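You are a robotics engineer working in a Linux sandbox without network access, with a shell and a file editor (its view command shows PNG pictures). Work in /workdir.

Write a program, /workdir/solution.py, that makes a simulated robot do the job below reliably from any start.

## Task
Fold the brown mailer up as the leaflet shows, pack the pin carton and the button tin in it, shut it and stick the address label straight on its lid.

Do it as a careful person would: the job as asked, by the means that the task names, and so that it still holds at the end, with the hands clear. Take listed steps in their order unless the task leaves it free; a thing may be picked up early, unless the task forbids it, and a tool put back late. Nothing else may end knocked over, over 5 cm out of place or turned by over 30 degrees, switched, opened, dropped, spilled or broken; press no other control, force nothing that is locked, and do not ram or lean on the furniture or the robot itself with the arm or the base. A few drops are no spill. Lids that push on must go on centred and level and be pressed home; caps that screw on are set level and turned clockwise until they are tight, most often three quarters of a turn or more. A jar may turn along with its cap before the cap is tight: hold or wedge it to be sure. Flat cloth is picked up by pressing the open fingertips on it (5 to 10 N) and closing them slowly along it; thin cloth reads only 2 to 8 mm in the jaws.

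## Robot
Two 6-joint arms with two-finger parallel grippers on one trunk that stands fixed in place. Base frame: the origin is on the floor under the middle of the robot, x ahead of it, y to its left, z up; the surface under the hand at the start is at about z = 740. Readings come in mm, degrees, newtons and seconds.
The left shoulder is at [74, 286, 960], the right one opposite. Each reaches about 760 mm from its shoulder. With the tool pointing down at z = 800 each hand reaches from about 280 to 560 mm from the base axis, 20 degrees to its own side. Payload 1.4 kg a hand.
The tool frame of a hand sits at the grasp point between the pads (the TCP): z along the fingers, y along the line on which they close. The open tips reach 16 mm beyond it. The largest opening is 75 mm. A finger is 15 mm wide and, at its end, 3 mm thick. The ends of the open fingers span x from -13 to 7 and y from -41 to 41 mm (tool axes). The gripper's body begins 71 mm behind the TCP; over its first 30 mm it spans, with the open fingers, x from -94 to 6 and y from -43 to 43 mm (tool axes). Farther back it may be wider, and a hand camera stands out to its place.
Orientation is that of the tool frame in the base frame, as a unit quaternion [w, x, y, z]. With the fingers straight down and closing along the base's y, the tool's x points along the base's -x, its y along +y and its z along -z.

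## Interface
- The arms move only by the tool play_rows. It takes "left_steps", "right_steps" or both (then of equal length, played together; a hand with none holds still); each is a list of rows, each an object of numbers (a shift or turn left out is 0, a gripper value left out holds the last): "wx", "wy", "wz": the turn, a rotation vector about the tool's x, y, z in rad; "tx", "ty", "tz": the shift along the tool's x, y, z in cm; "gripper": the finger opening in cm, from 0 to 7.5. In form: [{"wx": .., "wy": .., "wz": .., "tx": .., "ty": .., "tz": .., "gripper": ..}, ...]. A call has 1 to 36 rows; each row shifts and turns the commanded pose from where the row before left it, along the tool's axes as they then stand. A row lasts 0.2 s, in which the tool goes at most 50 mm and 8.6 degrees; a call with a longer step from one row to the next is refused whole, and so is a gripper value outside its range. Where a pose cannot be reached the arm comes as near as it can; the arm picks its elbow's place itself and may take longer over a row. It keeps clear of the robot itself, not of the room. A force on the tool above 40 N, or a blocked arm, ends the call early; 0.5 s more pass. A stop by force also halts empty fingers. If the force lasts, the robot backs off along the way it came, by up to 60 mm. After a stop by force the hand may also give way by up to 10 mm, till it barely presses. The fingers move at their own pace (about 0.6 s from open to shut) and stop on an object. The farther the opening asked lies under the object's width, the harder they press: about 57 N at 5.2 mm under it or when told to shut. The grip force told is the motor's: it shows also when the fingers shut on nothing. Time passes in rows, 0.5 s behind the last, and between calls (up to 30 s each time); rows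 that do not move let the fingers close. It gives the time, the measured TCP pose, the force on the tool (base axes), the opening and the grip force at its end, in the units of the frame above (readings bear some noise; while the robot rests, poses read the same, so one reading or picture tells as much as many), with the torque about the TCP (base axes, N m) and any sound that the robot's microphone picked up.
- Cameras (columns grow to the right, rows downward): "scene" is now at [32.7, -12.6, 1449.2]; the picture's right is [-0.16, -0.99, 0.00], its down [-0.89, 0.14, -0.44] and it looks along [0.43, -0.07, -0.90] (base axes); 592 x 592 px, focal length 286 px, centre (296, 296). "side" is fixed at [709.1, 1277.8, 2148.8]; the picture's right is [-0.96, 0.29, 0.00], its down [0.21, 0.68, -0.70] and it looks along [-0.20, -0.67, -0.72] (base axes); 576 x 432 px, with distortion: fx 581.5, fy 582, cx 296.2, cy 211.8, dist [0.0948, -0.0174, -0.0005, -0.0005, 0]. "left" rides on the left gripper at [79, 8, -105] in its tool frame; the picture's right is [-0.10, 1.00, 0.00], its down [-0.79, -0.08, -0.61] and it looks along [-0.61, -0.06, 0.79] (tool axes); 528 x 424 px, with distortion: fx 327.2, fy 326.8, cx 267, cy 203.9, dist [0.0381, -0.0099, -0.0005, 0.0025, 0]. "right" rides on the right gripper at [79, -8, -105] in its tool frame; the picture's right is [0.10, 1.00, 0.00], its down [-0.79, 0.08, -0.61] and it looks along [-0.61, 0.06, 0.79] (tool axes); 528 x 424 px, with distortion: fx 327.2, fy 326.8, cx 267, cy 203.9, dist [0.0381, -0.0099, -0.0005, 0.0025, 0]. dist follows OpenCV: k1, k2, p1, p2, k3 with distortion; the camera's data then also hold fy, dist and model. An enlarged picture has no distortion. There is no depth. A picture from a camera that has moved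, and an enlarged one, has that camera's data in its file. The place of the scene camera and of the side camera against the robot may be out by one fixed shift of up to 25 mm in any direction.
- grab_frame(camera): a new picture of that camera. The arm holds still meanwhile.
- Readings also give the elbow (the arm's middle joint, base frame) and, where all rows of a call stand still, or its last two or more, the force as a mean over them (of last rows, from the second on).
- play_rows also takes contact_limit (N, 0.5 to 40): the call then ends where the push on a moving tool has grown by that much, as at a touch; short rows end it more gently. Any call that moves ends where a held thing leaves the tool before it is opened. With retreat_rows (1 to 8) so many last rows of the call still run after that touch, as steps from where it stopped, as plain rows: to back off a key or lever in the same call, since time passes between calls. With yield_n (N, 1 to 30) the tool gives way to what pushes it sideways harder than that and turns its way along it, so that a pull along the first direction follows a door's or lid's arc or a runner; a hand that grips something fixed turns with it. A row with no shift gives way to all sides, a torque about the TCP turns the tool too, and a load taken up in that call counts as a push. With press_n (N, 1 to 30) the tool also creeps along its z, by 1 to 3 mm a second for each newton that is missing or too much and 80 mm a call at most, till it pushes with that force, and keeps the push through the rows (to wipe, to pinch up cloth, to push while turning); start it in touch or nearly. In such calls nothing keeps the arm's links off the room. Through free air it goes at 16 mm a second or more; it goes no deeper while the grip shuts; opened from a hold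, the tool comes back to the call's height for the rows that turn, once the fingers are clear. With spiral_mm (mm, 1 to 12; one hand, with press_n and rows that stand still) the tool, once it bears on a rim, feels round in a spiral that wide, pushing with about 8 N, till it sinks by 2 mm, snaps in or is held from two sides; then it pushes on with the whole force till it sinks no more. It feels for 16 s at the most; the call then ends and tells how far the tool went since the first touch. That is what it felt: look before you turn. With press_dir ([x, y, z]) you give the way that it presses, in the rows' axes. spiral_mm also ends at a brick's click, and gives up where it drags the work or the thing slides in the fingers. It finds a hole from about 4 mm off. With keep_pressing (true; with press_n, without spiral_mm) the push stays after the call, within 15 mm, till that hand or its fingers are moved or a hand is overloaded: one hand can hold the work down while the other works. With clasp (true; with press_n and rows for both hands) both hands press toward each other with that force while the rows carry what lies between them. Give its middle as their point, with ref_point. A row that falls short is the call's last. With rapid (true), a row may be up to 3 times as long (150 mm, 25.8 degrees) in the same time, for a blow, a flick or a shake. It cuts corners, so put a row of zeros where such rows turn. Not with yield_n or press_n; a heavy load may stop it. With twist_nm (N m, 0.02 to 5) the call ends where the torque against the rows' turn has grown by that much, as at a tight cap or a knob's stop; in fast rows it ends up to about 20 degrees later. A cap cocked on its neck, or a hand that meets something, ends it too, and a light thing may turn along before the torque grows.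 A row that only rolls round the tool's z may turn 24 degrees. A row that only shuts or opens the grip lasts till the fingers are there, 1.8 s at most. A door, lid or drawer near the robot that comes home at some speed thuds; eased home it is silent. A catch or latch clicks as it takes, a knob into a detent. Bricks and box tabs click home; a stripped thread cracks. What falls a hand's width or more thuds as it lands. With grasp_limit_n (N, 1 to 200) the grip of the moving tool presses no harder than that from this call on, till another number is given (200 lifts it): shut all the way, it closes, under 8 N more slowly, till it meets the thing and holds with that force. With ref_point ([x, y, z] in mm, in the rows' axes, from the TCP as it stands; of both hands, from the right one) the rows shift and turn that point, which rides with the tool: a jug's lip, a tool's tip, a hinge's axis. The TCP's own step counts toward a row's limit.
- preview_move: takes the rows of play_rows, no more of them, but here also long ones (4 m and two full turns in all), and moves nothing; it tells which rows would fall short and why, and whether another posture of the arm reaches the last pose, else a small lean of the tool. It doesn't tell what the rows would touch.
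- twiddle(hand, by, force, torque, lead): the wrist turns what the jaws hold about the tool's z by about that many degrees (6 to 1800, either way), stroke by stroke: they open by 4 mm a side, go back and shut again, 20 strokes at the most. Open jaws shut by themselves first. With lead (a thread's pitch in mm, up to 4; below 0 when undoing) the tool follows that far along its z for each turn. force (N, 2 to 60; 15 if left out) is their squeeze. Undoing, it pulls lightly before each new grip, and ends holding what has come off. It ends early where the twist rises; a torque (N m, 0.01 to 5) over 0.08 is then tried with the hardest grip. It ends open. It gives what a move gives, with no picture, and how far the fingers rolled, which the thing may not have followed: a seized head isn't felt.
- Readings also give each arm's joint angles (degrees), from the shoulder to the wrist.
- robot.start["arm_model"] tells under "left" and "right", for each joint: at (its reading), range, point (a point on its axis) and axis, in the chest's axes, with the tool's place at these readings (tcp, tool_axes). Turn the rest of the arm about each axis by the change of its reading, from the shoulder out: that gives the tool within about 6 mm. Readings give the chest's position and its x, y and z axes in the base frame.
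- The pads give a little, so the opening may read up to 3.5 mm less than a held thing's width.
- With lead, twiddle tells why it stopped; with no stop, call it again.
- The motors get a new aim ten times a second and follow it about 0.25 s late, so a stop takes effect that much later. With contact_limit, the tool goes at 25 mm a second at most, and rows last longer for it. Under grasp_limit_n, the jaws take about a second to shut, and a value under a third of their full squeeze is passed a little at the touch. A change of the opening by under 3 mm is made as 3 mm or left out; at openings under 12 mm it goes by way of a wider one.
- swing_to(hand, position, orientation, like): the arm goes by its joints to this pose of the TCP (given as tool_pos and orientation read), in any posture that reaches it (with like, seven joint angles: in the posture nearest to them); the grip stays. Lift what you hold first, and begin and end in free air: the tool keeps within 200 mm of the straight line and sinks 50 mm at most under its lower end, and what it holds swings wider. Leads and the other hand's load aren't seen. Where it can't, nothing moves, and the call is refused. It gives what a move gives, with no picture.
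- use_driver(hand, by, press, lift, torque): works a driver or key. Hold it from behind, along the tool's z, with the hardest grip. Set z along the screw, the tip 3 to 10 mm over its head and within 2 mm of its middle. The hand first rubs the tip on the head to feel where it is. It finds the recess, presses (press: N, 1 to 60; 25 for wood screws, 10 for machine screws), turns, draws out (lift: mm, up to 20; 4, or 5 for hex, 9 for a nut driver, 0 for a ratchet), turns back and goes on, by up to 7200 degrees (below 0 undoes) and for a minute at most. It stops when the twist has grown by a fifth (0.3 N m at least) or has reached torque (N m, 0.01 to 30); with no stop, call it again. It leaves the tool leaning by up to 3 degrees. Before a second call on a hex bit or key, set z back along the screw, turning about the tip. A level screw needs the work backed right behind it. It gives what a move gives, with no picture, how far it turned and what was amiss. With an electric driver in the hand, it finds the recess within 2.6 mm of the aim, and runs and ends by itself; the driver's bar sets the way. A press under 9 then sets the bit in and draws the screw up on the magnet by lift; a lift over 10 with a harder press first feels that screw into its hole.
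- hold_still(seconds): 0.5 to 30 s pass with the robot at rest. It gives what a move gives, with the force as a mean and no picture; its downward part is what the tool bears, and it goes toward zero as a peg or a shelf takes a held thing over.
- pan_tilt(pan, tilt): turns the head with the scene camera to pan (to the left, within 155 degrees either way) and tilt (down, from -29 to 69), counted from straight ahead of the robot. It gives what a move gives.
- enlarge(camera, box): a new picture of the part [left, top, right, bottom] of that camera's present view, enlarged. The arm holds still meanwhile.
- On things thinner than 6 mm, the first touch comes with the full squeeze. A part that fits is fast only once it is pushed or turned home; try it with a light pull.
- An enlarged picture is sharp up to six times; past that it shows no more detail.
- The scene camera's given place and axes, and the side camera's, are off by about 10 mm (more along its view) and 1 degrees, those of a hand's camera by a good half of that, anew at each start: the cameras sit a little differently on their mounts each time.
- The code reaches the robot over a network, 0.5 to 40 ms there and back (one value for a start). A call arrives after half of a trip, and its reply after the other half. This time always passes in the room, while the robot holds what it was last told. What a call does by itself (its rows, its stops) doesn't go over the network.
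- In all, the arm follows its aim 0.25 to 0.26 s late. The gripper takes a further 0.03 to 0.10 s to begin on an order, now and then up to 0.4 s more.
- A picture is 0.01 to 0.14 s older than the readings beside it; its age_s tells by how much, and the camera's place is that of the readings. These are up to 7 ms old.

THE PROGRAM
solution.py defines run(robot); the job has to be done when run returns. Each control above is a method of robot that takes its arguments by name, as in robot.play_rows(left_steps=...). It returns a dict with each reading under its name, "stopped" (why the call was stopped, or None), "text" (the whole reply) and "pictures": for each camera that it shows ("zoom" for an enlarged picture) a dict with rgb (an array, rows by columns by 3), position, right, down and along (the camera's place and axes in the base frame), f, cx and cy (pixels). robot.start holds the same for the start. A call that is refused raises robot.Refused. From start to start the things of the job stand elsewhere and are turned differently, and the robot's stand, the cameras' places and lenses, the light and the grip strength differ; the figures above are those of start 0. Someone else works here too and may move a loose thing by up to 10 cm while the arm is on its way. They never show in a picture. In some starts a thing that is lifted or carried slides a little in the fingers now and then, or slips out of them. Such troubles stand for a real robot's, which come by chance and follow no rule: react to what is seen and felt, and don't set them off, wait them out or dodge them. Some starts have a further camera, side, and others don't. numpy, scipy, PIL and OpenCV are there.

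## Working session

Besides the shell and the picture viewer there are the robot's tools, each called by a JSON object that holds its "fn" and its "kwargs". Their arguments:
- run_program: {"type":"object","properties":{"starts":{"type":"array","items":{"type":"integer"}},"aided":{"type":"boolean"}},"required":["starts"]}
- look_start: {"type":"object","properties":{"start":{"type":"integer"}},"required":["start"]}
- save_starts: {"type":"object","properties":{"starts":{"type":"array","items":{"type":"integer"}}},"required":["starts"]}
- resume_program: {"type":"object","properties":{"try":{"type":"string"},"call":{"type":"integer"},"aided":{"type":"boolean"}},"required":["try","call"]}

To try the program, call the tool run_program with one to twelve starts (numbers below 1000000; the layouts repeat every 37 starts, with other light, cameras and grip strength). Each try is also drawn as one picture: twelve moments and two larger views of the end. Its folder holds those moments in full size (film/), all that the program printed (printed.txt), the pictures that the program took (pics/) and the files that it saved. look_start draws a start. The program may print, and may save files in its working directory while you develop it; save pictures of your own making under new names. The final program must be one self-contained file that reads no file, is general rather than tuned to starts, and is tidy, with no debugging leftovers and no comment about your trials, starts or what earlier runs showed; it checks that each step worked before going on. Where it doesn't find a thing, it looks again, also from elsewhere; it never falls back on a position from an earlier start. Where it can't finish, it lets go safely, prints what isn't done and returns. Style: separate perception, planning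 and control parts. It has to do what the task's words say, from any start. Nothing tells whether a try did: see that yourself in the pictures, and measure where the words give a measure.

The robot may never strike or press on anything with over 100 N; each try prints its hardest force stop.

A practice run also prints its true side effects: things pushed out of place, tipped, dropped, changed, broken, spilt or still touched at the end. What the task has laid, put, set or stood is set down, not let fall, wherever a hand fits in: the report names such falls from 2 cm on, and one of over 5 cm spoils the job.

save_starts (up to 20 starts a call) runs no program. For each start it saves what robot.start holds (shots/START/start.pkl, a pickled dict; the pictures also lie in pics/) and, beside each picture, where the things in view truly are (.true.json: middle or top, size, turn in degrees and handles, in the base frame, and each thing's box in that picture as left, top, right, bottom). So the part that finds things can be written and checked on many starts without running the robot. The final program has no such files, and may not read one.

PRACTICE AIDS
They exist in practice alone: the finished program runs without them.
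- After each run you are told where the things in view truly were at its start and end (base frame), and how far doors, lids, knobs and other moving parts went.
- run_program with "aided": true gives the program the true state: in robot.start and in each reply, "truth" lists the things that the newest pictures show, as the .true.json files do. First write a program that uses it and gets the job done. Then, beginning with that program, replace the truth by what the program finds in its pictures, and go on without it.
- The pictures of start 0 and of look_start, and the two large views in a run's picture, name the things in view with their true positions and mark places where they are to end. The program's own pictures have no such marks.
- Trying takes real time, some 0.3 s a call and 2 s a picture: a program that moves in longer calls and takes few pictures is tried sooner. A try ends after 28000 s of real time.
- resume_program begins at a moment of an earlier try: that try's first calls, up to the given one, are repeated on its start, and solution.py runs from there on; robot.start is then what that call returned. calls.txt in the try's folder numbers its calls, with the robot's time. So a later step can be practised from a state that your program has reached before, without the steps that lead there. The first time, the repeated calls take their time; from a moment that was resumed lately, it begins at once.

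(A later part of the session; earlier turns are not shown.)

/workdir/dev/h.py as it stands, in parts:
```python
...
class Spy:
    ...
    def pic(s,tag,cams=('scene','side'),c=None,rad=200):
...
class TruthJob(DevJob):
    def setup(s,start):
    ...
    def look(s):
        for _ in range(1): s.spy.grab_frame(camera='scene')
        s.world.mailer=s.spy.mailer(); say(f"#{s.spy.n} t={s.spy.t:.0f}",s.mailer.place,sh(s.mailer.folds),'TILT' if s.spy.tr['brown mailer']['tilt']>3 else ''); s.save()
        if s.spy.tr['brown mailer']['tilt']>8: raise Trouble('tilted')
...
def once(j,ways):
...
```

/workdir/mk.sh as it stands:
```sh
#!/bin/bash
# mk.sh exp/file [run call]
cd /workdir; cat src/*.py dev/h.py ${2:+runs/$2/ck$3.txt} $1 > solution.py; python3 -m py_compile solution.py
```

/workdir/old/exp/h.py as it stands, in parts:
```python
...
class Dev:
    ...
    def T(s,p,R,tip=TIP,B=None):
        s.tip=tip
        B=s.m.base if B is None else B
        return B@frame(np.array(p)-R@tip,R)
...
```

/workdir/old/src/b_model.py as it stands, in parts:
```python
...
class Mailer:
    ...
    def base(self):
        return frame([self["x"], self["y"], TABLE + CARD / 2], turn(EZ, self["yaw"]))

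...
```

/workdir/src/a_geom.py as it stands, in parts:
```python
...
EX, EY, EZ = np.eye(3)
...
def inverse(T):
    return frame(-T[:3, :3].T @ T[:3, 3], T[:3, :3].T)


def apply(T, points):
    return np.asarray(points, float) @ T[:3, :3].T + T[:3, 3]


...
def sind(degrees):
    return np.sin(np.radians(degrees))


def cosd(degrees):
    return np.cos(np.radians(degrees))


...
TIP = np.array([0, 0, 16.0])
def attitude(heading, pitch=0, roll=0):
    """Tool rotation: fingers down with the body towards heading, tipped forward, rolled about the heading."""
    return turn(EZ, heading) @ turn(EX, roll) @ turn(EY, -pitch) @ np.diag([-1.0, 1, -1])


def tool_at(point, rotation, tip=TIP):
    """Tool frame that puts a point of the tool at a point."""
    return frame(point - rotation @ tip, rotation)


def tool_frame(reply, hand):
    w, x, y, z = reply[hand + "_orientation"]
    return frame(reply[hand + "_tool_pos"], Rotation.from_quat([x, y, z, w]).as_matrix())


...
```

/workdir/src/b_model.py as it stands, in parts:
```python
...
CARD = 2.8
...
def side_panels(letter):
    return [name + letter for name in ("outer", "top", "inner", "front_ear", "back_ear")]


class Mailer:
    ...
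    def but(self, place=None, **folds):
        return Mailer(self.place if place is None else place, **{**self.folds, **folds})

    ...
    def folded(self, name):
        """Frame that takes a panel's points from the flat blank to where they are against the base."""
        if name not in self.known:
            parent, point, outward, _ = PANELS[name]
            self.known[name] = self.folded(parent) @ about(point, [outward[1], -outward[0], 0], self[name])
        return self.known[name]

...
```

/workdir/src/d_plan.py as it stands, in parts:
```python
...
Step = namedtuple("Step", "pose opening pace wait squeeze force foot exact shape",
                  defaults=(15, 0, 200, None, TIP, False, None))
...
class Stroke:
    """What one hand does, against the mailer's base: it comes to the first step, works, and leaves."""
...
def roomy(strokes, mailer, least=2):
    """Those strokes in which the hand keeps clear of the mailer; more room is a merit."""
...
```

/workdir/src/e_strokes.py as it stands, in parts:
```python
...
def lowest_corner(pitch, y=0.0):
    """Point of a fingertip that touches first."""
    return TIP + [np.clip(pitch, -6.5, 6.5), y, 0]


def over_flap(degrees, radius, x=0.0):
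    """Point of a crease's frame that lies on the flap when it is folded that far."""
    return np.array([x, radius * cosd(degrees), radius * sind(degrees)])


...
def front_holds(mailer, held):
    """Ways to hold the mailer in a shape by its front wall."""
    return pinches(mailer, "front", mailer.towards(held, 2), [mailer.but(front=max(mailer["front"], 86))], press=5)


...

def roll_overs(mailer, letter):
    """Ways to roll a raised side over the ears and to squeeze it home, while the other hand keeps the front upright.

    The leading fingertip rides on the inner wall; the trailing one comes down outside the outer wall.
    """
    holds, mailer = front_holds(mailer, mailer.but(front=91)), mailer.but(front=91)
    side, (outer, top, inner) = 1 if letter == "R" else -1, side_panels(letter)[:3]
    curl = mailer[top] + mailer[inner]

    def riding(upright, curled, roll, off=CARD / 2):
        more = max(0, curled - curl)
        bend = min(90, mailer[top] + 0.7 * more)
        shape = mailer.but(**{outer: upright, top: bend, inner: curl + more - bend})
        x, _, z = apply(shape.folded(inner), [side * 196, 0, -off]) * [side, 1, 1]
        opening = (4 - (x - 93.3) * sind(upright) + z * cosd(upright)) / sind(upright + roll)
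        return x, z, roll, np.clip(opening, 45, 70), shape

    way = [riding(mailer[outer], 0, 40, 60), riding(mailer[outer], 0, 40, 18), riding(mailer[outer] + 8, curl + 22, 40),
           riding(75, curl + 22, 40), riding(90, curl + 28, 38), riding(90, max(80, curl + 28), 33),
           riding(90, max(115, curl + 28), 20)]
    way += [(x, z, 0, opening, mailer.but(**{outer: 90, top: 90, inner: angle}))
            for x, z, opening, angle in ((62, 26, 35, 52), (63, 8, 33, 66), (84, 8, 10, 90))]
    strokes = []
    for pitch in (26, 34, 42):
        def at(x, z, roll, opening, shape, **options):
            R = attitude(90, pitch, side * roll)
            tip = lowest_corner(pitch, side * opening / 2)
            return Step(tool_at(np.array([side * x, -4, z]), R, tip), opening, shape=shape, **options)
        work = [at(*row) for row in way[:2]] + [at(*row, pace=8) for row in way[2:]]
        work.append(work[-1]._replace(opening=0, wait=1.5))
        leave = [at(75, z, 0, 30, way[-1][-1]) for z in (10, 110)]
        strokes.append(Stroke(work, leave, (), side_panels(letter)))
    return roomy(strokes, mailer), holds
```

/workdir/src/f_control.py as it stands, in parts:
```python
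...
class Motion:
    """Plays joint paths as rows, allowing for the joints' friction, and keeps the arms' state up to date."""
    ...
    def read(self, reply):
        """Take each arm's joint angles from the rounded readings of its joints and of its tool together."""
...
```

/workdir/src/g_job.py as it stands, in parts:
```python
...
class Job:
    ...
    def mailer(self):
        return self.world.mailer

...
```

View /workdir/runs/065_start28/m.png

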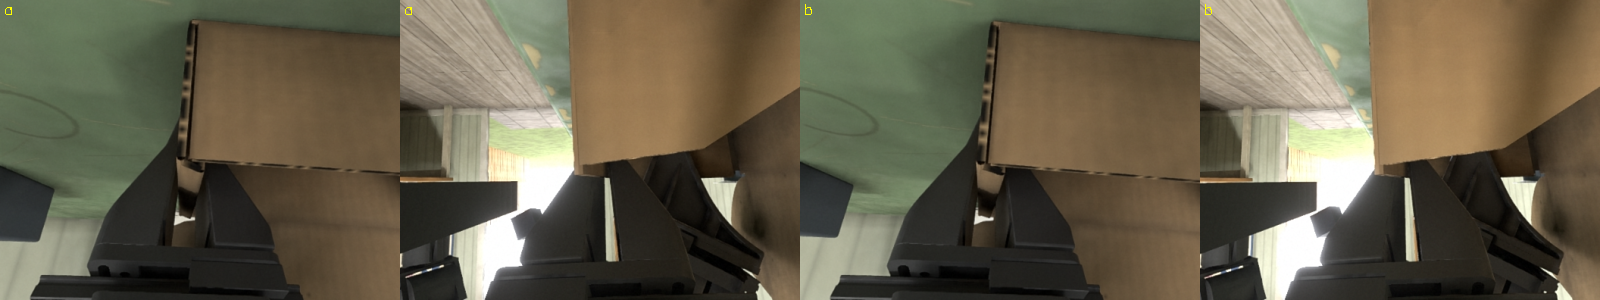

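```bash
cd /workdir && cat > exp/t9.py <<'EOF'
JOB=TruthJob
def main(j,spy):
    j.setup(28); mo=j.motion; arm=j.arms[1]
    def rep(tag,r):
        mo.read(r); m=spy.mailer(); iB=inverse(m.base)
        tab=apply(m.folded('innerR'),[218.3,0,0])
        print(tag,spy.n,'tip',apply(iB@arm.pose,TIP),'F',(iB[:3,:3]@r['right_ft_force']).round(),f"w={arm.opening:.1f}/{r['right_finger_force']:.0f}",[spy.ang.get(k) for k in ('outerR','topR','innerR','front_earR','back_earR','front','back')],'tab',tab)
    def mv(d,n=2,g=None,hand='right',**kw):
        R=tool_frame(mo.reply,hand)[:3,:3]; t=R.T@spy.mailer().base[:3,:3]@np.array(d,float)/10/n
        rows=[dict(tx=t[0],ty=t[1],tz=t[2],**({} if g is None else dict(gripper=g))) for _ in range(n)]
        return spy.play_rows(**{hand+'_steps':rows},**kw)
    rep('0',mv([-2.5,-4,-38],5,g=0,grasp_limit_n=200))
    for i in range(7): rep('dn',mv([0,0,-5]))
    rep('up',mv([0,0,100],8))
    rep('rel',mv([0,0,0],4,g=3,hand='left'))
    rep('rel',mv([-50,0,60],5,hand='left'))
    spy.pic('a',rad=100)
EOF
./mk.sh exp/t9.py
```

```text
(no output)
```

{"fn": "resume_program", "kwargs": {"try": "065_start28", "call": 259, "aided": true}}

```text
start 28: the program ran to its end; ended at 778 s after 15 calls; force stops 2, the hardest at 44 N; side effects: none; picture: runs/066_start28/film.png
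truly, at the start (base frame, mm): brown mailer middle [403.0, -1.0, 741.0], turned -98.0 degrees; pin carton middle [676.0, 223.0, 748.0], turned -140.0 degrees; brown mailer inside top [406.0, -2.0, 743.0], turned -98.0 degrees; button tin middle [388.0, 336.0, 748.0], turned 18.0 degrees; address label middle [608.0, -337.0, 815.0], turned -78.0 degrees; brown mailer right front ear middle [307.0, -103.0, 741.0], turned to -0.0 degrees (shut 90.0, open 0.0); brown mailer left front ear middle [337.0, 122.0, 741.0], turned to -0.0 degrees (shut 90.0, open 0.0); brown mailer right outer wall middle [386.0, -123.0, 741.0], turned to -0.0 degrees (shut 90.0, open 0.0); brown mailer left wall top middle [423.0, 152.0, 741.0], turned to 0.0 degrees (shut 90.0, open 0.0); brown mailer left inner wall middle [427.0, 184.0, 741.0], turned to 0.0 degrees (shut 90.0, open 0.0); brown mailer left outer wall middle [419.0, 120.0, 741.0], turned to -0.0 degrees (shut 90.0, open 0.0); brown mailer right wall top middle [382.0, -155.0, 741.0], turned to 0.0 degrees (shut 90.0, open 0.0); brown mailer front wall middle [321.0, 10.0, 741.0], turned to -0.0 degrees (shut 90.0, open 0.0); brown mailer right inner wall middle [378.0, -186.0, 741.0], turned to 0.0 degrees (shut 90.0, open 0.0); brown mailer right back ear middle [468.0, -125.0, 741.0], turned to 0.0 degrees (shut 90.0, open 0.0); brown mailer left back ear middle [498.0, 101.0, 741.0], turned to 0.0 degrees (shut 90.0, open 0.0)
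truly, at the end (base frame, mm): brown mailer middle [404.0, 1.0, 741.0], turned -85.0 degrees; pin carton middle [676.0, 223.0, 748.0], turned -140.0 degrees; brown mailer inside top [408.0, 2.0, 743.0], turned -85.0 degrees; button tin middle [388.0, 336.0, 748.0], turned 18.0 degrees; address label middle [608.0, -337.0, 815.0], turned -78.0 degrees; brown mailer left front ear middle [366.0, 89.0, 769.0], turned to 88.3 degrees (shut 90.0, open 0.0); brown mailer right lid wing middle [470.0, -96.0, 853.0], turned to -0.3 degrees (shut 90.0, open 0.0); brown mailer front wall middle [351.0, -3.0, 770.0], turned to 90.6 degrees (shut 90.0, open 0.0); brown mailer right wall top middle [412.0, -88.0, 799.0], turned to 92.8 degrees (shut 90.0, open 0.0); brown mailer left back ear middle [427.0, 97.0, 770.0], turned to 82.5 degrees (shut 90.0, open 0.0); brown mailer tuck flap middle [462.0, 7.0, 930.0], turned to 0.0 degrees (shut 90.0, open 0.0); brown mailer left lid wing middle [452.0, 109.0, 853.0], turned to -0.0 degrees (shut 90.0, open 0.0); brown mailer lid middle [461.0, 7.0, 852.0], turned to 1.0 degrees (shut 90.0, open 0.0); brown mailer left outer wall middle [393.0, 123.0, 742.0], turned to 0.5 degrees (shut 90.0, open 0.0); brown mailer right outer wall middle [413.0, -92.0, 771.0], turned to 89.5 degrees (shut 90.0, open 0.0); brown mailer right inner wall middle [412.0, -85.0, 771.0], turned to 86.5 degrees (shut 90.0, open 0.0)
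truly, parts that move: brown mailer right front ear turns from 90 (shut) to 0 (open) degrees: -0 at the start, -0 to 90 on the way, 89.5 at the end; brown mailer left front ear turns from 90 (shut) to 0 (open) degrees: -0 at the start, -0 to 88.3 on the way, 88.3 at the end; brown mailer right outer wall turns from 90 (shut) to 0 (open) degrees: -0 at the start, -0 to 90.4 on the way, 89.5 at the end; brown mailer left wall top turns from 90 (shut) to 0 (open) degrees: 0 at the start, 0 to 0 on the way, 0 at the end; brown mailer left inner wall turns from 90 (shut) to 0 (open) degrees: 0 at the start, 0 to 0 on the way, 0 at the end; brown mailer left outer wall turns from 90 (shut) to 0 (open) degrees: -0 at the start, -0 to 0.5 on the way, 0.5 at the end; brown mailer right wall top turns from 90 (shut) to 0 (open) degrees: 0 at the start, 0 to 93.5 on the way, 92.8 at the end; brown mailer front wall turns from 90 (shut) to 0 (open) degrees: -0 at the start, -0 to 90.8 on the way, 90.6 at the end
0 1 tip [91.8 -2.8 75. ] F [0. 1. 3.] w=0.0/42 [89.7, 75.3, 103.7, 89.5, 89.5, 90.8, 84.6] tab [85.6  0.  -0.5]
dn 2 tip [91.  -1.2 69.9] F [ 1. -2.  2.] w=0.0/42 [89.7, 75.3, 103.7, 89.5, 89.5, 90.8, 84.6] tab [85.6  0.  -0.5]
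dn 3 tip [90.8 -1.  65.3] F [ 0. -0.  2.] w=0.0/42 [89.7, 75.3, 103.7, 89.5, 89.5, 90.8, 84.6] tab [85.6  0.  -0.5]
   ! 4 ['heard: click, click']
dn 4 tip [91.1 -1.2 62.9] F [ 1. -2.  8.] w=0.0/43 [89.6, 80.6, 98.6, 89.5, 89.4, 90.8, 84.8] tab [85.6  0.  -1.1]
dn 5 tip [91.2 -1.  60.9] F [ 2. -3. 20.] w=0.0/42 [90.4, 85.9, 94.5, 90.0, 90.0, 90.7, 87.9] tab [86.9  0.  -1.9]
dn 6 tip [91.4 -2.  59.4] F [ 1. -8. 27.] w=0.0/42 [90.4, 90.3, 90.1, 90.0, 90.0, 90.7, 87.9] tab [86.8  0.  -2.4]
dn 7 tip [92.  -3.1 55.2] F [  3. -11.  30.] w=0.0/43 [90.4, 91.9, 88.5, 90.0, 90.0, 90.7, 87.9] tab [86.8  0.  -2.6]
   ! 8 ['stopped in row 2 (right hand): the force on the tool passed its limit at 43 N (the readings are from after the stop); the commanded pose is now the measured one']
dn 8 tip [91.5  0.2 60.1] F [ 2. -6. 16.] w=0.3/2 [90.4, 93.5, 86.4, 90.0, 90.0, 90.6, 87.9] tab [86.3  0.  -2.8]
up 9 tip [ 90.5   0.7 151.1] F [-1.  0. -2.] w=0.0/0 [89.5, 92.8, 86.5, 89.5, 90.0, 90.6, 87.9] tab [85.7  0.  -2.6]
rel 10 tip [ 91.8  -1.4 150.7] F [-0.  1. -3.] w=0.0/0 [89.5, 92.8, 86.5, 89.5, 90.0, 90.6, 88.0] tab [85.7  0.  -2.6]
rel 11 tip [ 91.8  -1.5 150.7] F [ 1.  0. -3.] w=0.0/0 [89.5, 92.8, 86.5, 89.5, 90.0, 90.6, 88.0] tab [85.7  0.  -2.6]
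real 22 cpu 1
```

```bash
cd /workdir && cat > exp/t9.py <<'EOF'
JOB=TruthJob
def main(j,spy):
    j.setup(28); mo=j.motion; arm=j.arms[1]
    def rep(tag,r):
        mo.read(r); m=spy.mailer(); iB=inverse(m.base)
        tab=apply(m.folded('innerR'),[218.3,0,0])
        print(tag,spy.n,'tip',apply(iB@arm.pose,TIP),'F',(iB[:3,:3]@r['right_ft_force']).round(),f"w={arm.opening:.1f}/{r['right_finger_force']:.0f}",[spy.seen.get(k) for k in ('outerR','topR','innerR','front_earR','back_earR','front','back')],'tab',tab)
    def mv(d,n=2,g=None,hand='right',**kw):
        R=tool_frame(mo.reply,hand)[:3,:3]; t=R.T@spy.mailer().base[:3,:3]@np.array(d,float)/10/n
        rows=[dict(tx=t[0],ty=t[1],tz=t[2],**({} if g is None else dict(gripper=g))) for _ in range(n)]
        return spy.play_rows(**{hand+'_steps':rows},**kw)
    rep('0',mv([0,0,0],2))
    rep('open',mv([0,0,0],3,g=3))
    rep('wait',mv([0,0,0],25))
    rep('up',mv([0,0,70],5))
    rep('wait',mv([0,0,0],25))
    rep('wait',mv([0,0,0],25))
EOF
./mk.sh exp/t9.py
```

```text
(no output)
```

{"fn": "resume_program", "kwargs": {"try": "064_start28", "call": 245, "aided": true}}

```text
start 28: the program ran to its end; ended at 774 s after 6 calls; force stops 0; side effects: pc box front is still touched; picture: runs/067_start28/film.png
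truly, at the start (base frame, mm): brown mailer middle [403.0, -1.0, 741.0], turned -98.0 degrees; pin carton middle [676.0, 223.0, 748.0], turned -140.0 degrees; brown mailer inside top [406.0, -2.0, 743.0], turned -98.0 degrees; button tin middle [388.0, 336.0, 748.0], turned 18.0 degrees; address label middle [608.0, -337.0, 815.0], turned -78.0 degrees; brown mailer right front ear middle [307.0, -103.0, 741.0], turned to -0.0 degrees (shut 90.0, open 0.0); brown mailer left front ear middle [337.0, 122.0, 741.0], turned to -0.0 degrees (shut 90.0, open 0.0); brown mailer right outer wall middle [386.0, -123.0, 741.0], turned to -0.0 degrees (shut 90.0, open 0.0); brown mailer left wall top middle [423.0, 152.0, 741.0], turned to 0.0 degrees (shut 90.0, open 0.0); brown mailer left inner wall middle [427.0, 184.0, 741.0], turned to 0.0 degrees (shut 90.0, open 0.0); brown mailer left outer wall middle [419.0, 120.0, 741.0], turned to -0.0 degrees (shut 90.0, open 0.0); brown mailer right wall top middle [382.0, -155.0, 741.0], turned to 0.0 degrees (shut 90.0, open 0.0); brown mailer front wall middle [321.0, 10.0, 741.0], turned to -0.0 degrees (shut 90.0, open 0.0); brown mailer right inner wall middle [378.0, -186.0, 741.0], turned to 0.0 degrees (shut 90.0, open 0.0); brown mailer right back ear middle [468.0, -125.0, 741.0], turned to 0.0 degrees (shut 90.0, open 0.0); brown mailer left back ear middle [498.0, 101.0, 741.0], turned to 0.0 degrees (shut 90.0, open 0.0)
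truly, at the end (base frame, mm): brown mailer middle [403.0, 1.0, 741.0], turned -84.0 degrees; pin carton middle [676.0, 223.0, 748.0], turned -140.0 degrees; brown mailer inside top [407.0, 1.0, 743.0], turned -84.0 degrees; button tin middle [388.0, 336.0, 748.0], turned 18.0 degrees; address label middle [608.0, -337.0, 815.0], turned -78.0 degrees; brown mailer front wall middle [350.0, -4.0, 770.0], turned to 90.8 degrees (shut 90.0, open 0.0); brown mailer right inner wall middle [413.0, -99.0, 801.0], turned to 64.1 degrees (shut 90.0, open 0.0); brown mailer right wall top middle [415.0, -127.0, 790.0], turned to 49.9 degrees (shut 90.0, open 0.0); brown mailer right front ear middle [382.0, -93.0, 769.0], turned to 87.1 degrees (shut 90.0, open 0.0); brown mailer right lid wing middle [476.0, -96.0, 852.0], turned to -0.3 degrees (shut 90.0, open 0.0); brown mailer right outer wall middle [414.0, -110.0, 764.0], turned to 51.6 degrees (shut 90.0, open 0.0); brown mailer right back ear middle [445.0, -88.0, 771.0], turned to 83.2 degrees (shut 90.0, open 0.0); brown mailer left front ear middle [364.0, 88.0, 769.0], turned to 88.3 degrees (shut 90.0, open 0.0); brown mailer back wall middle [460.0, 6.0, 771.0], turned to 84.5 degrees (shut 90.0, open 0.0); brown mailer lid middle [466.0, 7.0, 852.0], turned to 1.1 degrees (shut 90.0, open 0.0); brown mailer left back ear middle [427.0, 97.0, 771.0], turned to 82.5 degrees (shut 90.0, open 0.0)
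truly, parts that move: brown mailer right front ear turns from 90 (shut) to 0 (open) degrees: -0 at the start, -0 to 89.5 on the way, 87.1 at the end; brown mailer left front ear turns from 90 (shut) to 0 (open) degrees: -0 at the start, -0 to 88.3 on the way, 88.3 at the end; brown mailer right outer wall turns from 90 (shut) to 0 (open) degrees: -0 at the start, -0 to 90 on the way, 51.6 at the end; brown mailer left wall top turns from 90 (shut) to 0 (open) degrees: 0 at the start, 0 to 0 on the way, 0 at the end; brown mailer left inner wall turns from 90 (shut) to 0 (open) degrees: 0 at the start, 0 to 0 on the way, 0 at the end; brown mailer left outer wall turns from 90 (shut) to 0 (open) degrees: -0 at the start, -0 to 0.5 on the way, 0.5 at the end; brown mailer right wall top turns from 90 (shut) to 0 (open) degrees: 0 at the start, 0 to 70.1 on the way, 49.9 at the end; brown mailer front wall turns from 90 (shut) to 0 (open) degrees: -0 at the start, -0 to 90.8 on the way, 90.8 at the end
0 1 tip [91.4  4.1 14.2] F [-2.  1.  1.] w=8.6/34 [90.0, 70.1, 110.0, 89.5, 89.5, 90.7, 84.6] tab [86.9  0.   0. ]
open 2 tip [90.1  2.7 13.9] F [-3.  3. -3.] w=29.7/0 [89.8, 69.5, 109.0, 89.5, 89.5, 90.7, 84.6] tab [85.3  0.   0.2]
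wait 3 tip [90.1  2.7 13.9] F [-2.  2. -1.] w=29.7/0 [89.8, 69.5, 108.8, 89.5, 89.5, 90.7, 84.6] tab [85.1  0.   0.2]
up 4 tip [89.3  2.2 80.3] F [ 0.  1. -3.] w=29.7/0 [89.8, 69.5, 108.7, 89.5, 89.5, 90.7, 84.6] tab [84.9  0.   0.2]
wait 5 tip [90.5  0.4 80.3] F [-1.  1. -3.] w=29.7/0 [51.7, 49.9, 64.1, 87.1, 83.2, 90.8, 84.5] tab [69.5  0.  67.1]
wait 6 tip [90.5  0.4 80.3] F [ 0. -0. -2.] w=29.7/0 [51.6, 49.9, 64.1, 87.1, 83.2, 90.8, 84.5] tab [69.6  0.  67.1]
real 34 cpu 1
```

```bash
cd /workdir && python3 - <<'EOF'
s=open('src/e_strokes.py').read()
i=s.index('def roll_overs')
s=s[:i]+'''def roll_overs(mailer, letter):
    """Ways to roll a raised side over the ears and to press it home, while the other hand keeps the front upright.

    The leading fingertip rides on the inner wall; the trailing one comes to lie outside the outer wall.
    """
    holds, mailer = front_holds(mailer, mailer.but(front=91)), mailer.but(front=91)
    side, (outer, top, inner) = 1 if letter == "R" else -1, side_panels(letter)[:3]
    now, curl = mailer[outer], mailer[top] + mailer[inner]

    def riding(upright, curled, roll, off=CARD / 2):
        more = max(0, curled - curl)
        bend = min(90, mailer[top] + 0.7 * more)
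        shape = mailer.but(**{outer: upright, top: bend, inner: curl + more - bend})
        x, _, z = apply(shape.folded(inner), [side * 196, 0, -off]) * [side, 1, 1]
        opening = (4 - (x - 93.3) * sind(upright) + z * cosd(upright)) / sind(upright + roll)
        return x, z, roll, np.clip(opening, 45, 70), shape

    def scooping(upright, radius, roll, off):
        _, x, z = over_flap(upright, radius) + over_flap(upright - 90, off) + over_flap(180 - roll, 75)
        return 93.3 + x, z, roll, 75, mailer.but(**{outer: upright})

    if curl < 78:
        way = [riding(now, 0, 40, 60), riding(now, 0, 40, 18), riding(now + 8, curl + 22, 40),
               riding(75, curl + 22, 40), riding(90, curl + 28, 38), riding(90, max(80, curl + 28), 33)]
    else:
        roll = np.clip(90 - now, 30, 55)
        way = [scooping(now, 115, roll, 8), scooping(now, 36, roll, 7), scooping(72, 46, 38, 1), scooping(90, 44, 38, 2)]
    way.append(riding(90, max(115, curl + 10), 20))
    way += [(x, z, 0, opening, mailer.but(**{outer: 90, top: 90, inner: angle}))
            for x, z, opening, angle in ((62, 26, 35, 52), (63, 8, 33, 66))]
    home, strokes = mailer.but(**{outer: 90, top: 90, inner: 90}), []
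    for pitch in (26, 34, 42):
        def at(x, z, roll, opening, shape=home, press=0, **options):
            R = attitude(90, pitch, side * roll)
            tip = lowest_corner(pitch, side * opening / 2)
            return Step(tool_at(np.array([side * x, -4, z]), R, tip), opening, squeeze=12, force=-press * EZ, foot=tip,
                        shape=shape, **options)
        work = [at(*way[0]), at(*way[1], exact=True)] + [at(*row, pace=8) for row in way[2:-1]] + [at(*way[-1], pace=8, wait=3)]
        work += [at(89.9, 9, 0, 0, pace=4, wait=0.4), at(89.9, 6, 0, 0, press=24, pace=8, wait=0.4), at(89.9, 8, 0, 0),
                 at(79.9, 12, 0, 20), at(77.5, 68, 0, 20, pace=30), at(87.5, 68, 0, 0), at(87.5, 66, 0, 0, pace=1),
                 at(87.5, 59, 0, 0, pace=4), at(88.5, 59, 0, 0, press=24, pace=6, wait=0.6)]
        strokes.append(Stroke(work, [at(88.5, 60, 0, 0), at(88.5, 110, 0, 0)], [side * 85, 0, 0], side_panels(letter)))
    return roomy(strokes, mailer), holds
'''
open('src/e_strokes.py','w').write(s)
EOF
cat > exp/t8.py <<'EOF'
JOB=TruthJob
def main(j,spy):
    global VERBOSE
    j.look()
    p=Motion.play
    def play(self,arm,track,**k):
        ok=p(self,arm,track,**k); m=spy.mailer(); iB=inverse(m.base); r=self.reply
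        print('   ',spy.n,arm.hand[0],len(track),'tip',apply(iB@arm.pose,TIP).round(),'F',(iB[:3,:3]@r[arm.hand+'_ft_force']).round(),f"w={arm.opening:.1f}/{r[arm.hand+'_finger_force']:.0f}",[spy.seen.get(k) for k in ('outerR','topR','innerR')])
        return ok
    Motion.play=play
    once(j,lambda:roll_overs(j.mailer,'R'))
EOF
./mk.sh exp/t8.py 061_start28 225
```

```text
(no output)
```

{"fn": "resume_program", "kwargs": {"try": "061_start28", "call": 225, "aided": true}}

```text
start 28: the program ran to its end; ended at 769 s after 21 calls; force stops 0; side effects: none; picture: runs/068_start28/film.png
truly, at the start (base frame, mm): brown mailer middle [403.0, -1.0, 741.0], turned -98.0 degrees; pin carton middle [676.0, 223.0, 748.0], turned -140.0 degrees; brown mailer inside top [406.0, -2.0, 743.0], turned -98.0 degrees; button tin middle [388.0, 336.0, 748.0], turned 18.0 degrees; address label middle [608.0, -337.0, 815.0], turned -78.0 degrees; brown mailer right front ear middle [307.0, -103.0, 741.0], turned to -0.0 degrees (shut 90.0, open 0.0); brown mailer left front ear middle [337.0, 122.0, 741.0], turned to -0.0 degrees (shut 90.0, open 0.0); brown mailer right outer wall middle [386.0, -123.0, 741.0], turned to -0.0 degrees (shut 90.0, open 0.0); brown mailer left wall top middle [423.0, 152.0, 741.0], turned to 0.0 degrees (shut 90.0, open 0.0); brown mailer left inner wall middle [427.0, 184.0, 741.0], turned to 0.0 degrees (shut 90.0, open 0.0); brown mailer left outer wall middle [419.0, 120.0, 741.0], turned to -0.0 degrees (shut 90.0, open 0.0); brown mailer right wall top middle [382.0, -155.0, 741.0], turned to 0.0 degrees (shut 90.0, open 0.0); brown mailer front wall middle [321.0, 10.0, 741.0], turned to -0.0 degrees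 (shut 90.0, open 0.0); brown mailer right inner wall middle [378.0, -186.0, 741.0], turned to 0.0 degrees (shut 90.0, open 0.0); brown mailer right back ear middle [468.0, -125.0, 741.0], turned to 0.0 degrees (shut 90.0, open 0.0); brown mailer left back ear middle [498.0, 101.0, 741.0], turned to 0.0 degrees (shut 90.0, open 0.0)
truly, at the end (base frame, mm): brown mailer middle [400.0, -1.0, 741.0], turned -86.0 degrees; pin carton middle [676.0, 223.0, 748.0], turned -140.0 degrees; brown mailer inside top [404.0, -1.0, 743.0], turned -86.0 degrees; button tin middle [388.0, 336.0, 748.0], turned 18.0 degrees; address label middle [608.0, -337.0, 815.0], turned -78.0 degrees; brown mailer left front ear middle [360.0, 86.0, 771.0], turned to 88.3 degrees (shut 90.0, open 0.0); brown mailer front wall middle [343.0, -6.0, 770.0], turned to 84.0 degrees (shut 90.0, open 0.0); brown mailer left back ear middle [427.0, 94.0, 772.0], turned to 82.5 degrees (shut 90.0, open 0.0); brown mailer left outer wall middle [391.0, 121.0, 742.0], turned to 0.7 degrees (shut 90.0, open 0.0); brown mailer left lid wing middle [458.0, 107.0, 852.0], turned to -0.0 degrees (shut 90.0, open 0.0); brown mailer lid middle [466.0, 4.0, 851.0], turned to 0.7 degrees (shut 90.0, open 0.0); brown mailer left wall top middle [388.0, 153.0, 742.0], turned to 1.0 degrees (shut 90.0, open 0.0); brown mailer back wall middle [457.0, 3.0, 770.0], turned to 83.4 degrees (shut 90.0, open 0.0); brown mailer left inner wall middle [386.0, 177.0, 762.0], turned to 42.7 degrees (shut 90.0, open 0.0); brown mailer right front ear middle [374.0, -96.0, 771.0], turned to 84.4 degrees (shut 90.0, open 0.0); brown mailer tuck flap middle [474.0, 4.0, 929.0], turned to 0.0 degrees (shut 90.0, open 0.0)
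truly, parts that move: brown mailer right front ear turns from 90 (shut) to 0 (open) degrees: -0 at the start, -0 to 90 on the way, 84.4 at the end; brown mailer left front ear turns from 90 (shut) to 0 (open) degrees: -0 at the start, -0 to 88.3 on the way, 88.3 at the end; brown mailer right outer wall turns from 90 (shut) to 0 (open) degrees: -0 at the start, -0 to 90.4 on the way, 50.9 at the end; brown mailer left wall top turns from 90 (shut) to 0 (open) degrees: 0 at the start, 0 to 1 on the way, 1 at the end; brown mailer left inner wall turns from 90 (shut) to 0 (open) degrees: 0 at the start, 0 to 42.7 on the way, 42.7 at the end; brown mailer left outer wall turns from 90 (shut) to 0 (open) degrees: -0 at the start, -0 to 0.8 on the way, 0.7 at the end; brown mailer right wall top turns from 90 (shut) to 0 (open) degrees: 0 at the start, 0 to 88.7 on the way, 50.6 at the end; brown mailer front wall turns from 90 (shut) to 0 (open) degrees: -0 at the start, -0 to 90.9 on the way, 84 at the end
#226 t=0 [403.  -1. -86.] front=84 back=85 oR=44 beR=83 feR=84 iL=43 beL=82 feL=88 
  do right z=[-0.6  0.4 -0.7] at=[237.  -5.  31.] n=20 hold [-11. -59.  43.] cpu=1
    227 l 16 tip [-49. -63.  82.] F [ 1.  2. -1.] w=28.1/0 [None, None, None]
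    228 l 9 tip [ -0. -55.  33.] F [-2. -2.  2.] w=28.1/0 [44.2, 1.1, None]
    229 l 2 tip [  0. -54.  33.] F [-1.  0.  3.] w=28.1/0 [44.2, 1.1, None]
    230 l 2 tip [ -1. -55.  32.] F [-0.  1.  2.] w=28.1/0 [44.2, 1.1, None]
    231 l 2 tip [  1. -53.  33.] F [-2. -2.  0.] w=28.1/0 [44.2, 1.1, None]
    232 l 6 tip [ -0. -58.  31.] F [-2.  0.  0.] w=2.3/55 [44.1, 1.1, None]
    233 l 7 tip [ -3. -53.  31.] F [-1. -2.  3.] w=2.3/54 [44.1, 1.1, None]
    234 r 17 tip [228.  -2.  21.] F [ 1. -0.  3.] w=45.2/0 [44.1, 1.1, 1.2]
    235 r 7 tip [194.  -5.  46.] F [-0. -0. -2.] w=45.2/0 [44.1, 1.1, 1.2]
    236 r 2 tip [196.  -3.  49.] F [-1. -1. -3.] w=45.2/0 [44.1, 1.1, 1.2]
    238 r 49 tip [79.  4. 15.] F [ 3. -4.  2.] w=32.3/0 [89.8, 88.7, 65.6]
    239 r 9 tip [86.  4. 14.] F [-2.  2.  1.] w=19.5/8 [88.9, 81.1, 86.4]
    240 r 13 tip [89. -4.  4.] F [-2.  3. 16.] w=18.2/9 [89.1, 76.2, 94.0]
    241 r 29 tip [91. -2. 57.] F [ 1.  1. 22.] w=0.3/0 [52.7, 50.6, 67.3]
    242 r 12 tip [ 89.   4. 113.] F [-0.  0. -3.] w=0.3/0 [51.2, 50.6, 53.4]
    243 r 18 tip [ 428. -178.  254.] F [-2. -1. -3.] w=74.9/0 [50.9, 50.6, 53.4]
    244 l 8 tip [ -1. -54.  30.] F [ 1.  2. -2.] w=25.7/0 [50.9, 50.6, 53.4]
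    245 l 9 tip [-50. -58.  80.] F [ 2.  3. -2.] w=29.7/0 [None, None, None]
#246 t=769 [400.  -1. -86.] front=84 back=83 oR=51 tR=51 iR=53 beR=83 feR=84 iL=43 beL=82 feL=88 
real 83 cpu 1
```

```bash
cd /workdir && python3 - <<'EOF'
s=open('src/e_strokes.py').read()
s=s.replace("""opening, squeeze=12, force=-press * EZ, foot=tip,
                        shape=shape, **options)""","""opening, force=-press * EZ, foot=tip, shape=shape,
                        **options)""")
s=s.replace("[at(89.9, 9, 0, 0, pace=4, wait=0.4), at(89.9, 6, 0, 0, press=24, pace=8, wait=0.4), at(89.9, 8, 0, 0),","[at(85.9, 12, 0, 8, pace=5, wait=0.2), at(85.9, 8, 0, 8, press=24, pace=8, wait=0.4), at(85.9, 8, 0, 8),")
open('src/e_strokes.py','w').write(s)
EOF
./mk.sh exp/t8.py 068_start28 246
```

```text
(no output)
```

{"fn": "resume_program", "kwargs": {"try": "068_start28", "call": 246, "aided": true}}

```text
start 28: the program ran to its end; ended at 817 s after 18 calls; force stops 0; side effects: none; picture: runs/069_start28/film.png
truly, at the start (base frame, mm): brown mailer middle [403.0, -1.0, 741.0], turned -98.0 degrees; pin carton middle [676.0, 223.0, 748.0], turned -140.0 degrees; brown mailer inside top [406.0, -2.0, 743.0], turned -98.0 degrees; button tin middle [388.0, 336.0, 748.0], turned 18.0 degrees; address label middle [608.0, -337.0, 815.0], turned -78.0 degrees; brown mailer right front ear middle [307.0, -103.0, 741.0], turned to -0.0 degrees (shut 90.0, open 0.0); brown mailer left front ear middle [337.0, 122.0, 741.0], turned to -0.0 degrees (shut 90.0, open 0.0); brown mailer right outer wall middle [386.0, -123.0, 741.0], turned to -0.0 degrees (shut 90.0, open 0.0); brown mailer left wall top middle [423.0, 152.0, 741.0], turned to 0.0 degrees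 (shut 90.0, open 0.0); brown mailer left inner wall middle [427.0, 184.0, 741.0], turned to 0.0 degrees (shut 90.0, open 0.0); brown mailer left outer wall middle [419.0, 120.0, 741.0], turned to -0.0 degrees (shut 90.0, open 0.0); brown mailer right wall top middle [382.0, -155.0, 741.0], turned to 0.0 degrees (shut 90.0, open 0.0); brown mailer front wall middle [321.0, 10.0, 741.0], turned to -0.0 degrees (shut 90.0, open 0.0); brown mailer right inner wall middle [378.0, -186.0, 741.0], turned to 0.0 degrees (shut 90.0, open 0.0); brown mailer right back ear middle [468.0, -125.0, 741.0], turned to 0.0 degrees (shut 90.0, open 0.0); brown mailer left back ear middle [498.0, 101.0, 741.0], turned to 0.0 degrees (shut 90.0, open 0.0)
truly, at the end (base frame, mm): brown mailer middle [407.0, -11.0, 741.0], turned -86.0 degrees; pin carton middle [676.0, 223.0, 748.0], turned -140.0 degrees; brown mailer inside top [411.0, -11.0, 743.0], turned -86.0 degrees; button tin middle [388.0, 336.0, 748.0], turned 18.0 degrees; address label middle [608.0, -337.0, 815.0], turned -78.0 degrees; brown mailer left front ear middle [368.0, 77.0, 771.0], turned to 88.2 degrees (shut 90.0, open 0.0); brown mailer front wall middle [350.0, -15.0, 770.0], turned to 84.2 degrees (shut 90.0, open 0.0); brown mailer left back ear middle [436.0, 84.0, 773.0], turned to 82.4 degrees (shut 90.0, open 0.0); brown mailer left outer wall middle [399.0, 111.0, 742.0], turned to 0.7 degrees (shut 90.0, open 0.0); brown mailer left lid wing middle [473.0, 96.0, 851.0], turned to -0.0 degrees (shut 90.0, open 0.0); brown mailer lid middle [479.0, -7.0, 850.0], turned to -0.1 degrees (shut 90.0, open 0.0); brown mailer back wall middle [465.0, -8.0, 770.0], turned to 80.4 degrees (shut 90.0, open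 0.0); brown mailer left wall top middle [397.0, 143.0, 742.0], turned to 0.9 degrees (shut 90.0, open 0.0); brown mailer left inner wall middle [395.0, 167.0, 762.0], turned to 42.6 degrees (shut 90.0, open 0.0); brown mailer right front ear middle [379.0, -106.0, 771.0], turned to 84.3 degrees (shut 90.0, open 0.0); brown mailer right inner wall middle [413.0, -115.0, 804.0], turned to 67.0 degrees (shut 90.0, open 0.0)
truly, parts that move: brown mailer right front ear turns from 90 (shut) to 0 (open) degrees: -0 at the start, -0 to 90 on the way, 84.3 at the end; brown mailer left front ear turns from 90 (shut) to 0 (open) degrees: -0 at the start, -0 to 88.3 on the way, 88.2 at the end; brown mailer right outer wall turns from 90 (shut) to 0 (open) degrees: -0 at the start, -0 to 90.4 on the way, 50.5 at the end; brown mailer left wall top turns from 90 (shut) to 0 (open) degrees: 0 at the start, 0 to 1 on the way, 0.9 at the end; brown mailer left inner wall turns from 90 (shut) to 0 (open) degrees: 0 at the start, 0 to 42.7 on the way, 42.6 at the end; brown mailer left outer wall turns from 90 (shut) to 0 (open) degrees: -0 at the start, -0 to 13.8 on the way, 0.7 at the end; brown mailer right wall top turns from 90 (shut) to 0 (open) degrees: 0 at the start, 0 to 88.7 on the way, 40.2 at the end; brown mailer front wall turns from 90 (shut) to 0 (open) degrees: -0 at the start, -0 to 91.5 on the way, 84.2 at the end
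#247 t=0 [400.  -1. -86.] front=84 back=83 oR=51 tR=51 iR=53 beR=83 feR=84 iL=43 beL=82 feL=88 
  do right z=[-0.6  0.4 -0.7] at=[154.  -5. 121.] n=18 hold [-11. -59.  43.] cpu=1
    248 l 6 tip [-50. -61.  80.] F [ 2.  4. -1.] w=29.7/0 [None, None, None]
    249 l 9 tip [ -1. -55.  33.] F [-2. -2.  2.] w=29.7/0 [50.9, 50.6, 53.4]
    250 l 2 tip [ -0. -55.  32.] F [-3. -2.  2.] w=29.7/0 [50.9, 50.6, 53.4]
    251 l 6 tip [ -1. -57.  32.] F [ 1.  4. -0.] w=2.3/55 [50.9, 50.5, 53.4]
    252 l 7 tip [ -2. -54.  31.] F [-2. -2.  5.] w=2.3/55 [50.2, 50.5, 53.4]
    253 r 16 tip [143.  -2. 111.] F [1. 0. 3.] w=74.9/0 [50.2, 50.5, 53.4]
    254 r 10 tip [93.  0. 49.] F [1. 1. 2.] w=74.9/0 [50.2, 50.5, 53.4]
    255 r 35 tip [79.  3. 12.] F [-0. -1.  3.] w=33.7/1 [88.2, 68.7, 86.5]
    256 r 8 tip [89.  2. 12.] F [-2.  5. -4.] w=8.9/19 [90.1, 68.3, 111.7]
    257 r 13 tip [93. -5.  5.] F [-1.  2. 24.] w=8.9/19 [90.0, 74.5, 105.7]
    258 r 29 tip [91. -1. 52.] F [-1.  0. 18.] w=8.2/54 [90.3, 74.8, 105.5]
    259 r 12 tip [ 70.   2. 104.] F [  2.   3. -17.] w=8.2/55 [90.4, 58.1, 119.6]
   ! 260 ['stopped in row 6 (right hand): the held thing left the tool; the commanded pose is now the measured one']
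    260 r 18 tip [203.  -2. 147.] F [ 0.  0. -1.] w=6.6/0 [51.1, 39.9, 67.4]
    261 r 14 tip [ 415. -179.  252.] F [ 0.  0. -1.] w=74.6/0 [51.1, 39.9, 67.4]
    262 l 8 tip [  5. -52.  45.] F [ 2.  3. -2.] w=25.7/0 [50.5, 40.2, 67.0]
    263 l 9 tip [-46. -57.  91.] F [ 3.  3. -1.] w=30.0/0 [None, None, 67.0]
#264 t=817 [407. -11. -86.] front=84 back=80 oR=50 tR=40 iR=67 beR=83 feR=84 iL=43 beL=82 feL=88 
real 88 cpu 1
```

```bash
cd /workdir && python3 - <<'EOF'
s=open('src/e_strokes.py').read()
i=s.index("        work += [at(85.9, 12"); k=s.index("        strokes.append(Stroke(work, [at(88.5")
s=s[:i]+'''        work += [at(85.9, 12, 0, 8, pace=5, wait=0.2), at(85.9, 8, 0, 8, press=24, pace=8, wait=0.4), at(85.9, 8, 0, 8),
                 at(79.9, 10, 0, 20, wait=0.2), at(77.5, 70, 0, 20, pace=30, wait=0.2), at(87.5, 70, 0, 0),
                 at(87.5, 59, 0, 0, pace=3), at(88.5, 59, 0, 0, press=24, pace=6, wait=0.6)]
'''+s[k:]
open('src/e_strokes.py','w').write(s)
EOF
./mk.sh exp/t8.py 061_start28 225
```

```text
(no output)
```

{"fn": "resume_program", "kwargs": {"try": "061_start28", "call": 225, "aided": true}}

```text
start 28: the program ran to its end; ended at 772 s after 23 calls; force stops 0; side effects: none; picture: runs/070_start28/film.png
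truly, at the start (base frame, mm): brown mailer middle [403.0, -1.0, 741.0], turned -98.0 degrees; pin carton middle [676.0, 223.0, 748.0], turned -140.0 degrees; brown mailer inside top [406.0, -2.0, 743.0], turned -98.0 degrees; button tin middle [388.0, 336.0, 748.0], turned 18.0 degrees; address label middle [608.0, -337.0, 815.0], turned -78.0 degrees; brown mailer right front ear middle [307.0, -103.0, 741.0], turned to -0.0 degrees (shut 90.0, open 0.0); brown mailer left front ear middle [337.0, 122.0, 741.0], turned to -0.0 degrees (shut 90.0, open 0.0); brown mailer right outer wall middle [386.0, -123.0, 741.0], turned to -0.0 degrees (shut 90.0, open 0.0); brown mailer left wall top middle [423.0, 152.0, 741.0], turned to 0.0 degrees (shut 90.0, open 0.0); brown mailer left inner wall middle [427.0, 184.0, 741.0], turned to 0.0 degrees (shut 90.0, open 0.0); brown mailer left outer wall middle [419.0, 120.0, 741.0], turned to -0.0 degrees (shut 90.0, open 0.0); brown mailer right wall top middle [382.0, -155.0, 741.0], turned to 0.0 degrees (shut 90.0, open 0.0); brown mailer front wall middle [321.0, 10.0, 741.0], turned to -0.0 degrees (shut 90.0, open 0.0); brown mailer right inner wall middle [378.0, -186.0, 741.0], turned to 0.0 degrees (shut 90.0, open 0.0); brown mailer right back ear middle [468.0, -125.0, 741.0], turned to 0.0 degrees (shut 90.0, open 0.0); brown mailer left back ear middle [498.0, 101.0, 741.0], turned to 0.0 degrees (shut 90.0, open 0.0)
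truly, at the end (base frame, mm): brown mailer middle [396.0, 0.0, 741.0], turned -86.0 degrees; pin carton middle [676.0, 223.0, 748.0], turned -140.0 degrees; brown mailer inside top [400.0, 0.0, 743.0], turned -86.0 degrees; button tin middle [388.0, 336.0, 748.0], turned 18.0 degrees; address label middle [608.0, -337.0, 815.0], turned -78.0 degrees; brown mailer left front ear middle [361.0, 88.0, 769.0], turned to 88.3 degrees (shut 90.0, open 0.0); brown mailer front wall middle [343.0, -4.0, 770.0], turned to 90.4 degrees (shut 90.0, open 0.0); brown mailer left back ear middle [422.0, 95.0, 770.0], turned to 82.5 degrees (shut 90.0, open 0.0); brown mailer left lid wing middle [448.0, 107.0, 852.0], turned to -0.0 degrees (shut 90.0, open 0.0); brown mailer left outer wall middle [389.0, 122.0, 742.0], turned to 0.2 degrees (shut 90.0, open 0.0); brown mailer lid middle [454.0, 4.0, 852.0], turned to -0.2 degrees (shut 90.0, open 0.0); brown mailer back wall middle [451.0, 3.0, 771.0], turned to 88.2 degrees (shut 90.0, open 0.0); brown mailer left wall top middle [387.0, 154.0, 742.0], turned to 1.0 degrees (shut 90.0, open 0.0); brown mailer left inner wall middle [385.0, 178.0, 762.0], turned to 42.7 degrees (shut 90.0, open 0.0); brown mailer right wall top middle [402.0, -90.0, 800.0], turned to 88.2 degrees (shut 90.0, open 0.0); brown mailer right front ear middle [372.0, -92.0, 769.0], turned to 89.5 degrees (shut 90.0, open 0.0)
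truly, parts that move: brown mailer right front ear turns from 90 (shut) to 0 (open) degrees: -0 at the start, -0 to 89.9 on the way, 89.5 at the end; brown mailer left front ear turns from 90 (shut) to 0 (open) degrees: -0 at the start, -0 to 88.3 on the way, 88.3 at the end; brown mailer right outer wall turns from 90 (shut) to 0 (open) degrees: -0 at the start, -0 to 90.4 on the way, 89.5 at the end; brown mailer left wall top turns from 90 (shut) to 0 (open) degrees: 0 at the start, 0 to 1 on the way, 1 at the end; brown mailer left inner wall turns from 90 (shut) to 0 (open) degrees: 0 at the start, 0 to 42.7 on the way, 42.7 at the end; brown mailer left outer wall turns from 90 (shut) to 0 (open) degrees: -0 at the start, -0 to 0.6 on the way, 0.2 at the end; brown mailer right wall top turns from 90 (shut) to 0 (open) degrees: 0 at the start, 0 to 89.4 on the way, 88.2 at the end; brown mailer front wall turns from 90 (shut) to 0 (open) degrees: -0 at the start, -0 to 90.6 on the way, 90.4 at the end
#226 t=0 [403.  -1. -86.] front=84 back=85 oR=44 beR=83 feR=84 iL=43 beL=82 feL=88 
  do right z=[-0.6  0.4 -0.7] at=[237.  -5.  31.] n=19 hold [-11. -59.  43.] cpu=1
    227 l 16 tip [-50. -64.  81.] F [ 0.  0. -1.] w=28.1/0 [None, None, None]
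    228 l 9 tip [  0. -54.  33.] F [-2. -2.  2.] w=28.1/0 [44.2, 1.1, None]
    229 l 2 tip [  0. -54.  33.] F [-1.  1.  2.] w=28.1/0 [44.2, 1.1, None]
    230 l 2 tip [ -2. -56.  31.] F [-1. -1.  0.] w=28.1/0 [44.2, 1.1, None]
    231 l 2 tip [  1. -53.  34.] F [-2. -2.  1.] w=28.1/0 [44.2, 1.1, None]
    232 l 6 tip [  1. -58.  34.] F [1. 3. 0.] w=2.3/55 [44.1, 1.1, None]
    233 l 7 tip [ -1. -54.  33.] F [-0. -1.  3.] w=2.3/54 [44.1, 1.1, None]
    234 r 17 tip [228.  -4.  21.] F [ 0. -0.  3.] w=45.2/0 [44.1, 1.1, 1.2]
    235 r 7 tip [194.  -7.  46.] F [ 0.  2. -3.] w=45.2/0 [44.1, 1.1, 1.2]
    236 r 2 tip [196.  -4.  49.] F [-1. -0. -4.] w=45.2/0 [44.1, 1.1, 1.2]
    238 r 49 tip [80.  3. 15.] F [ 0. -0.  4.] w=31.4/1 [89.9, 89.0, 66.0]
    239 r 8 tip [90.  1. 15.] F [-2.  4. -0.] w=9.2/7 [90.0, 69.0, 111.0]
   ! 240 ['heard: click, click']
    240 r 13 tip [93. -7.  5.] F [-2.  4. 13.] w=9.2/9 [89.7, 81.0, 99.4]
    241 r 10 tip [89.  3. 15.] F [-2.  4. -2.] w=20.1/0 [89.6, 80.6, 98.6]
    242 r 8 tip [89.  2. 74.] F [ 1.  1. -3.] w=20.1/0 [89.6, 80.6, 98.6]
    243 r 21 tip [93. -7. 56.] F [ 0. -1. 23.] w=0.0/37 [89.6, 89.4, 91.1]
    244 r 12 tip [ 89.   2. 113.] F [ 1. -0. -4.] w=0.0/38 [89.5, 88.2, 91.1]
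    245 r 18 tip [ 428. -184.  252.] F [-1. -2. -2.] w=74.9/0 [89.5, 88.2, 91.1]
    246 l 8 tip [  1. -50.  31.] F [ 2.  4. -3.] w=26.1/0 [89.5, 88.2, 91.1]
    247 l 9 tip [-47. -54.  80.] F [ 1. -1. -4.] w=30.0/0 [None, 88.2, None]
#248 t=772 [396.   0. -86.] front=90 back=88 oR=90 tR=88 iR=91 beR=90 feR=90 iL=43 beL=82 feL=88 
real 95 cpu 1
```

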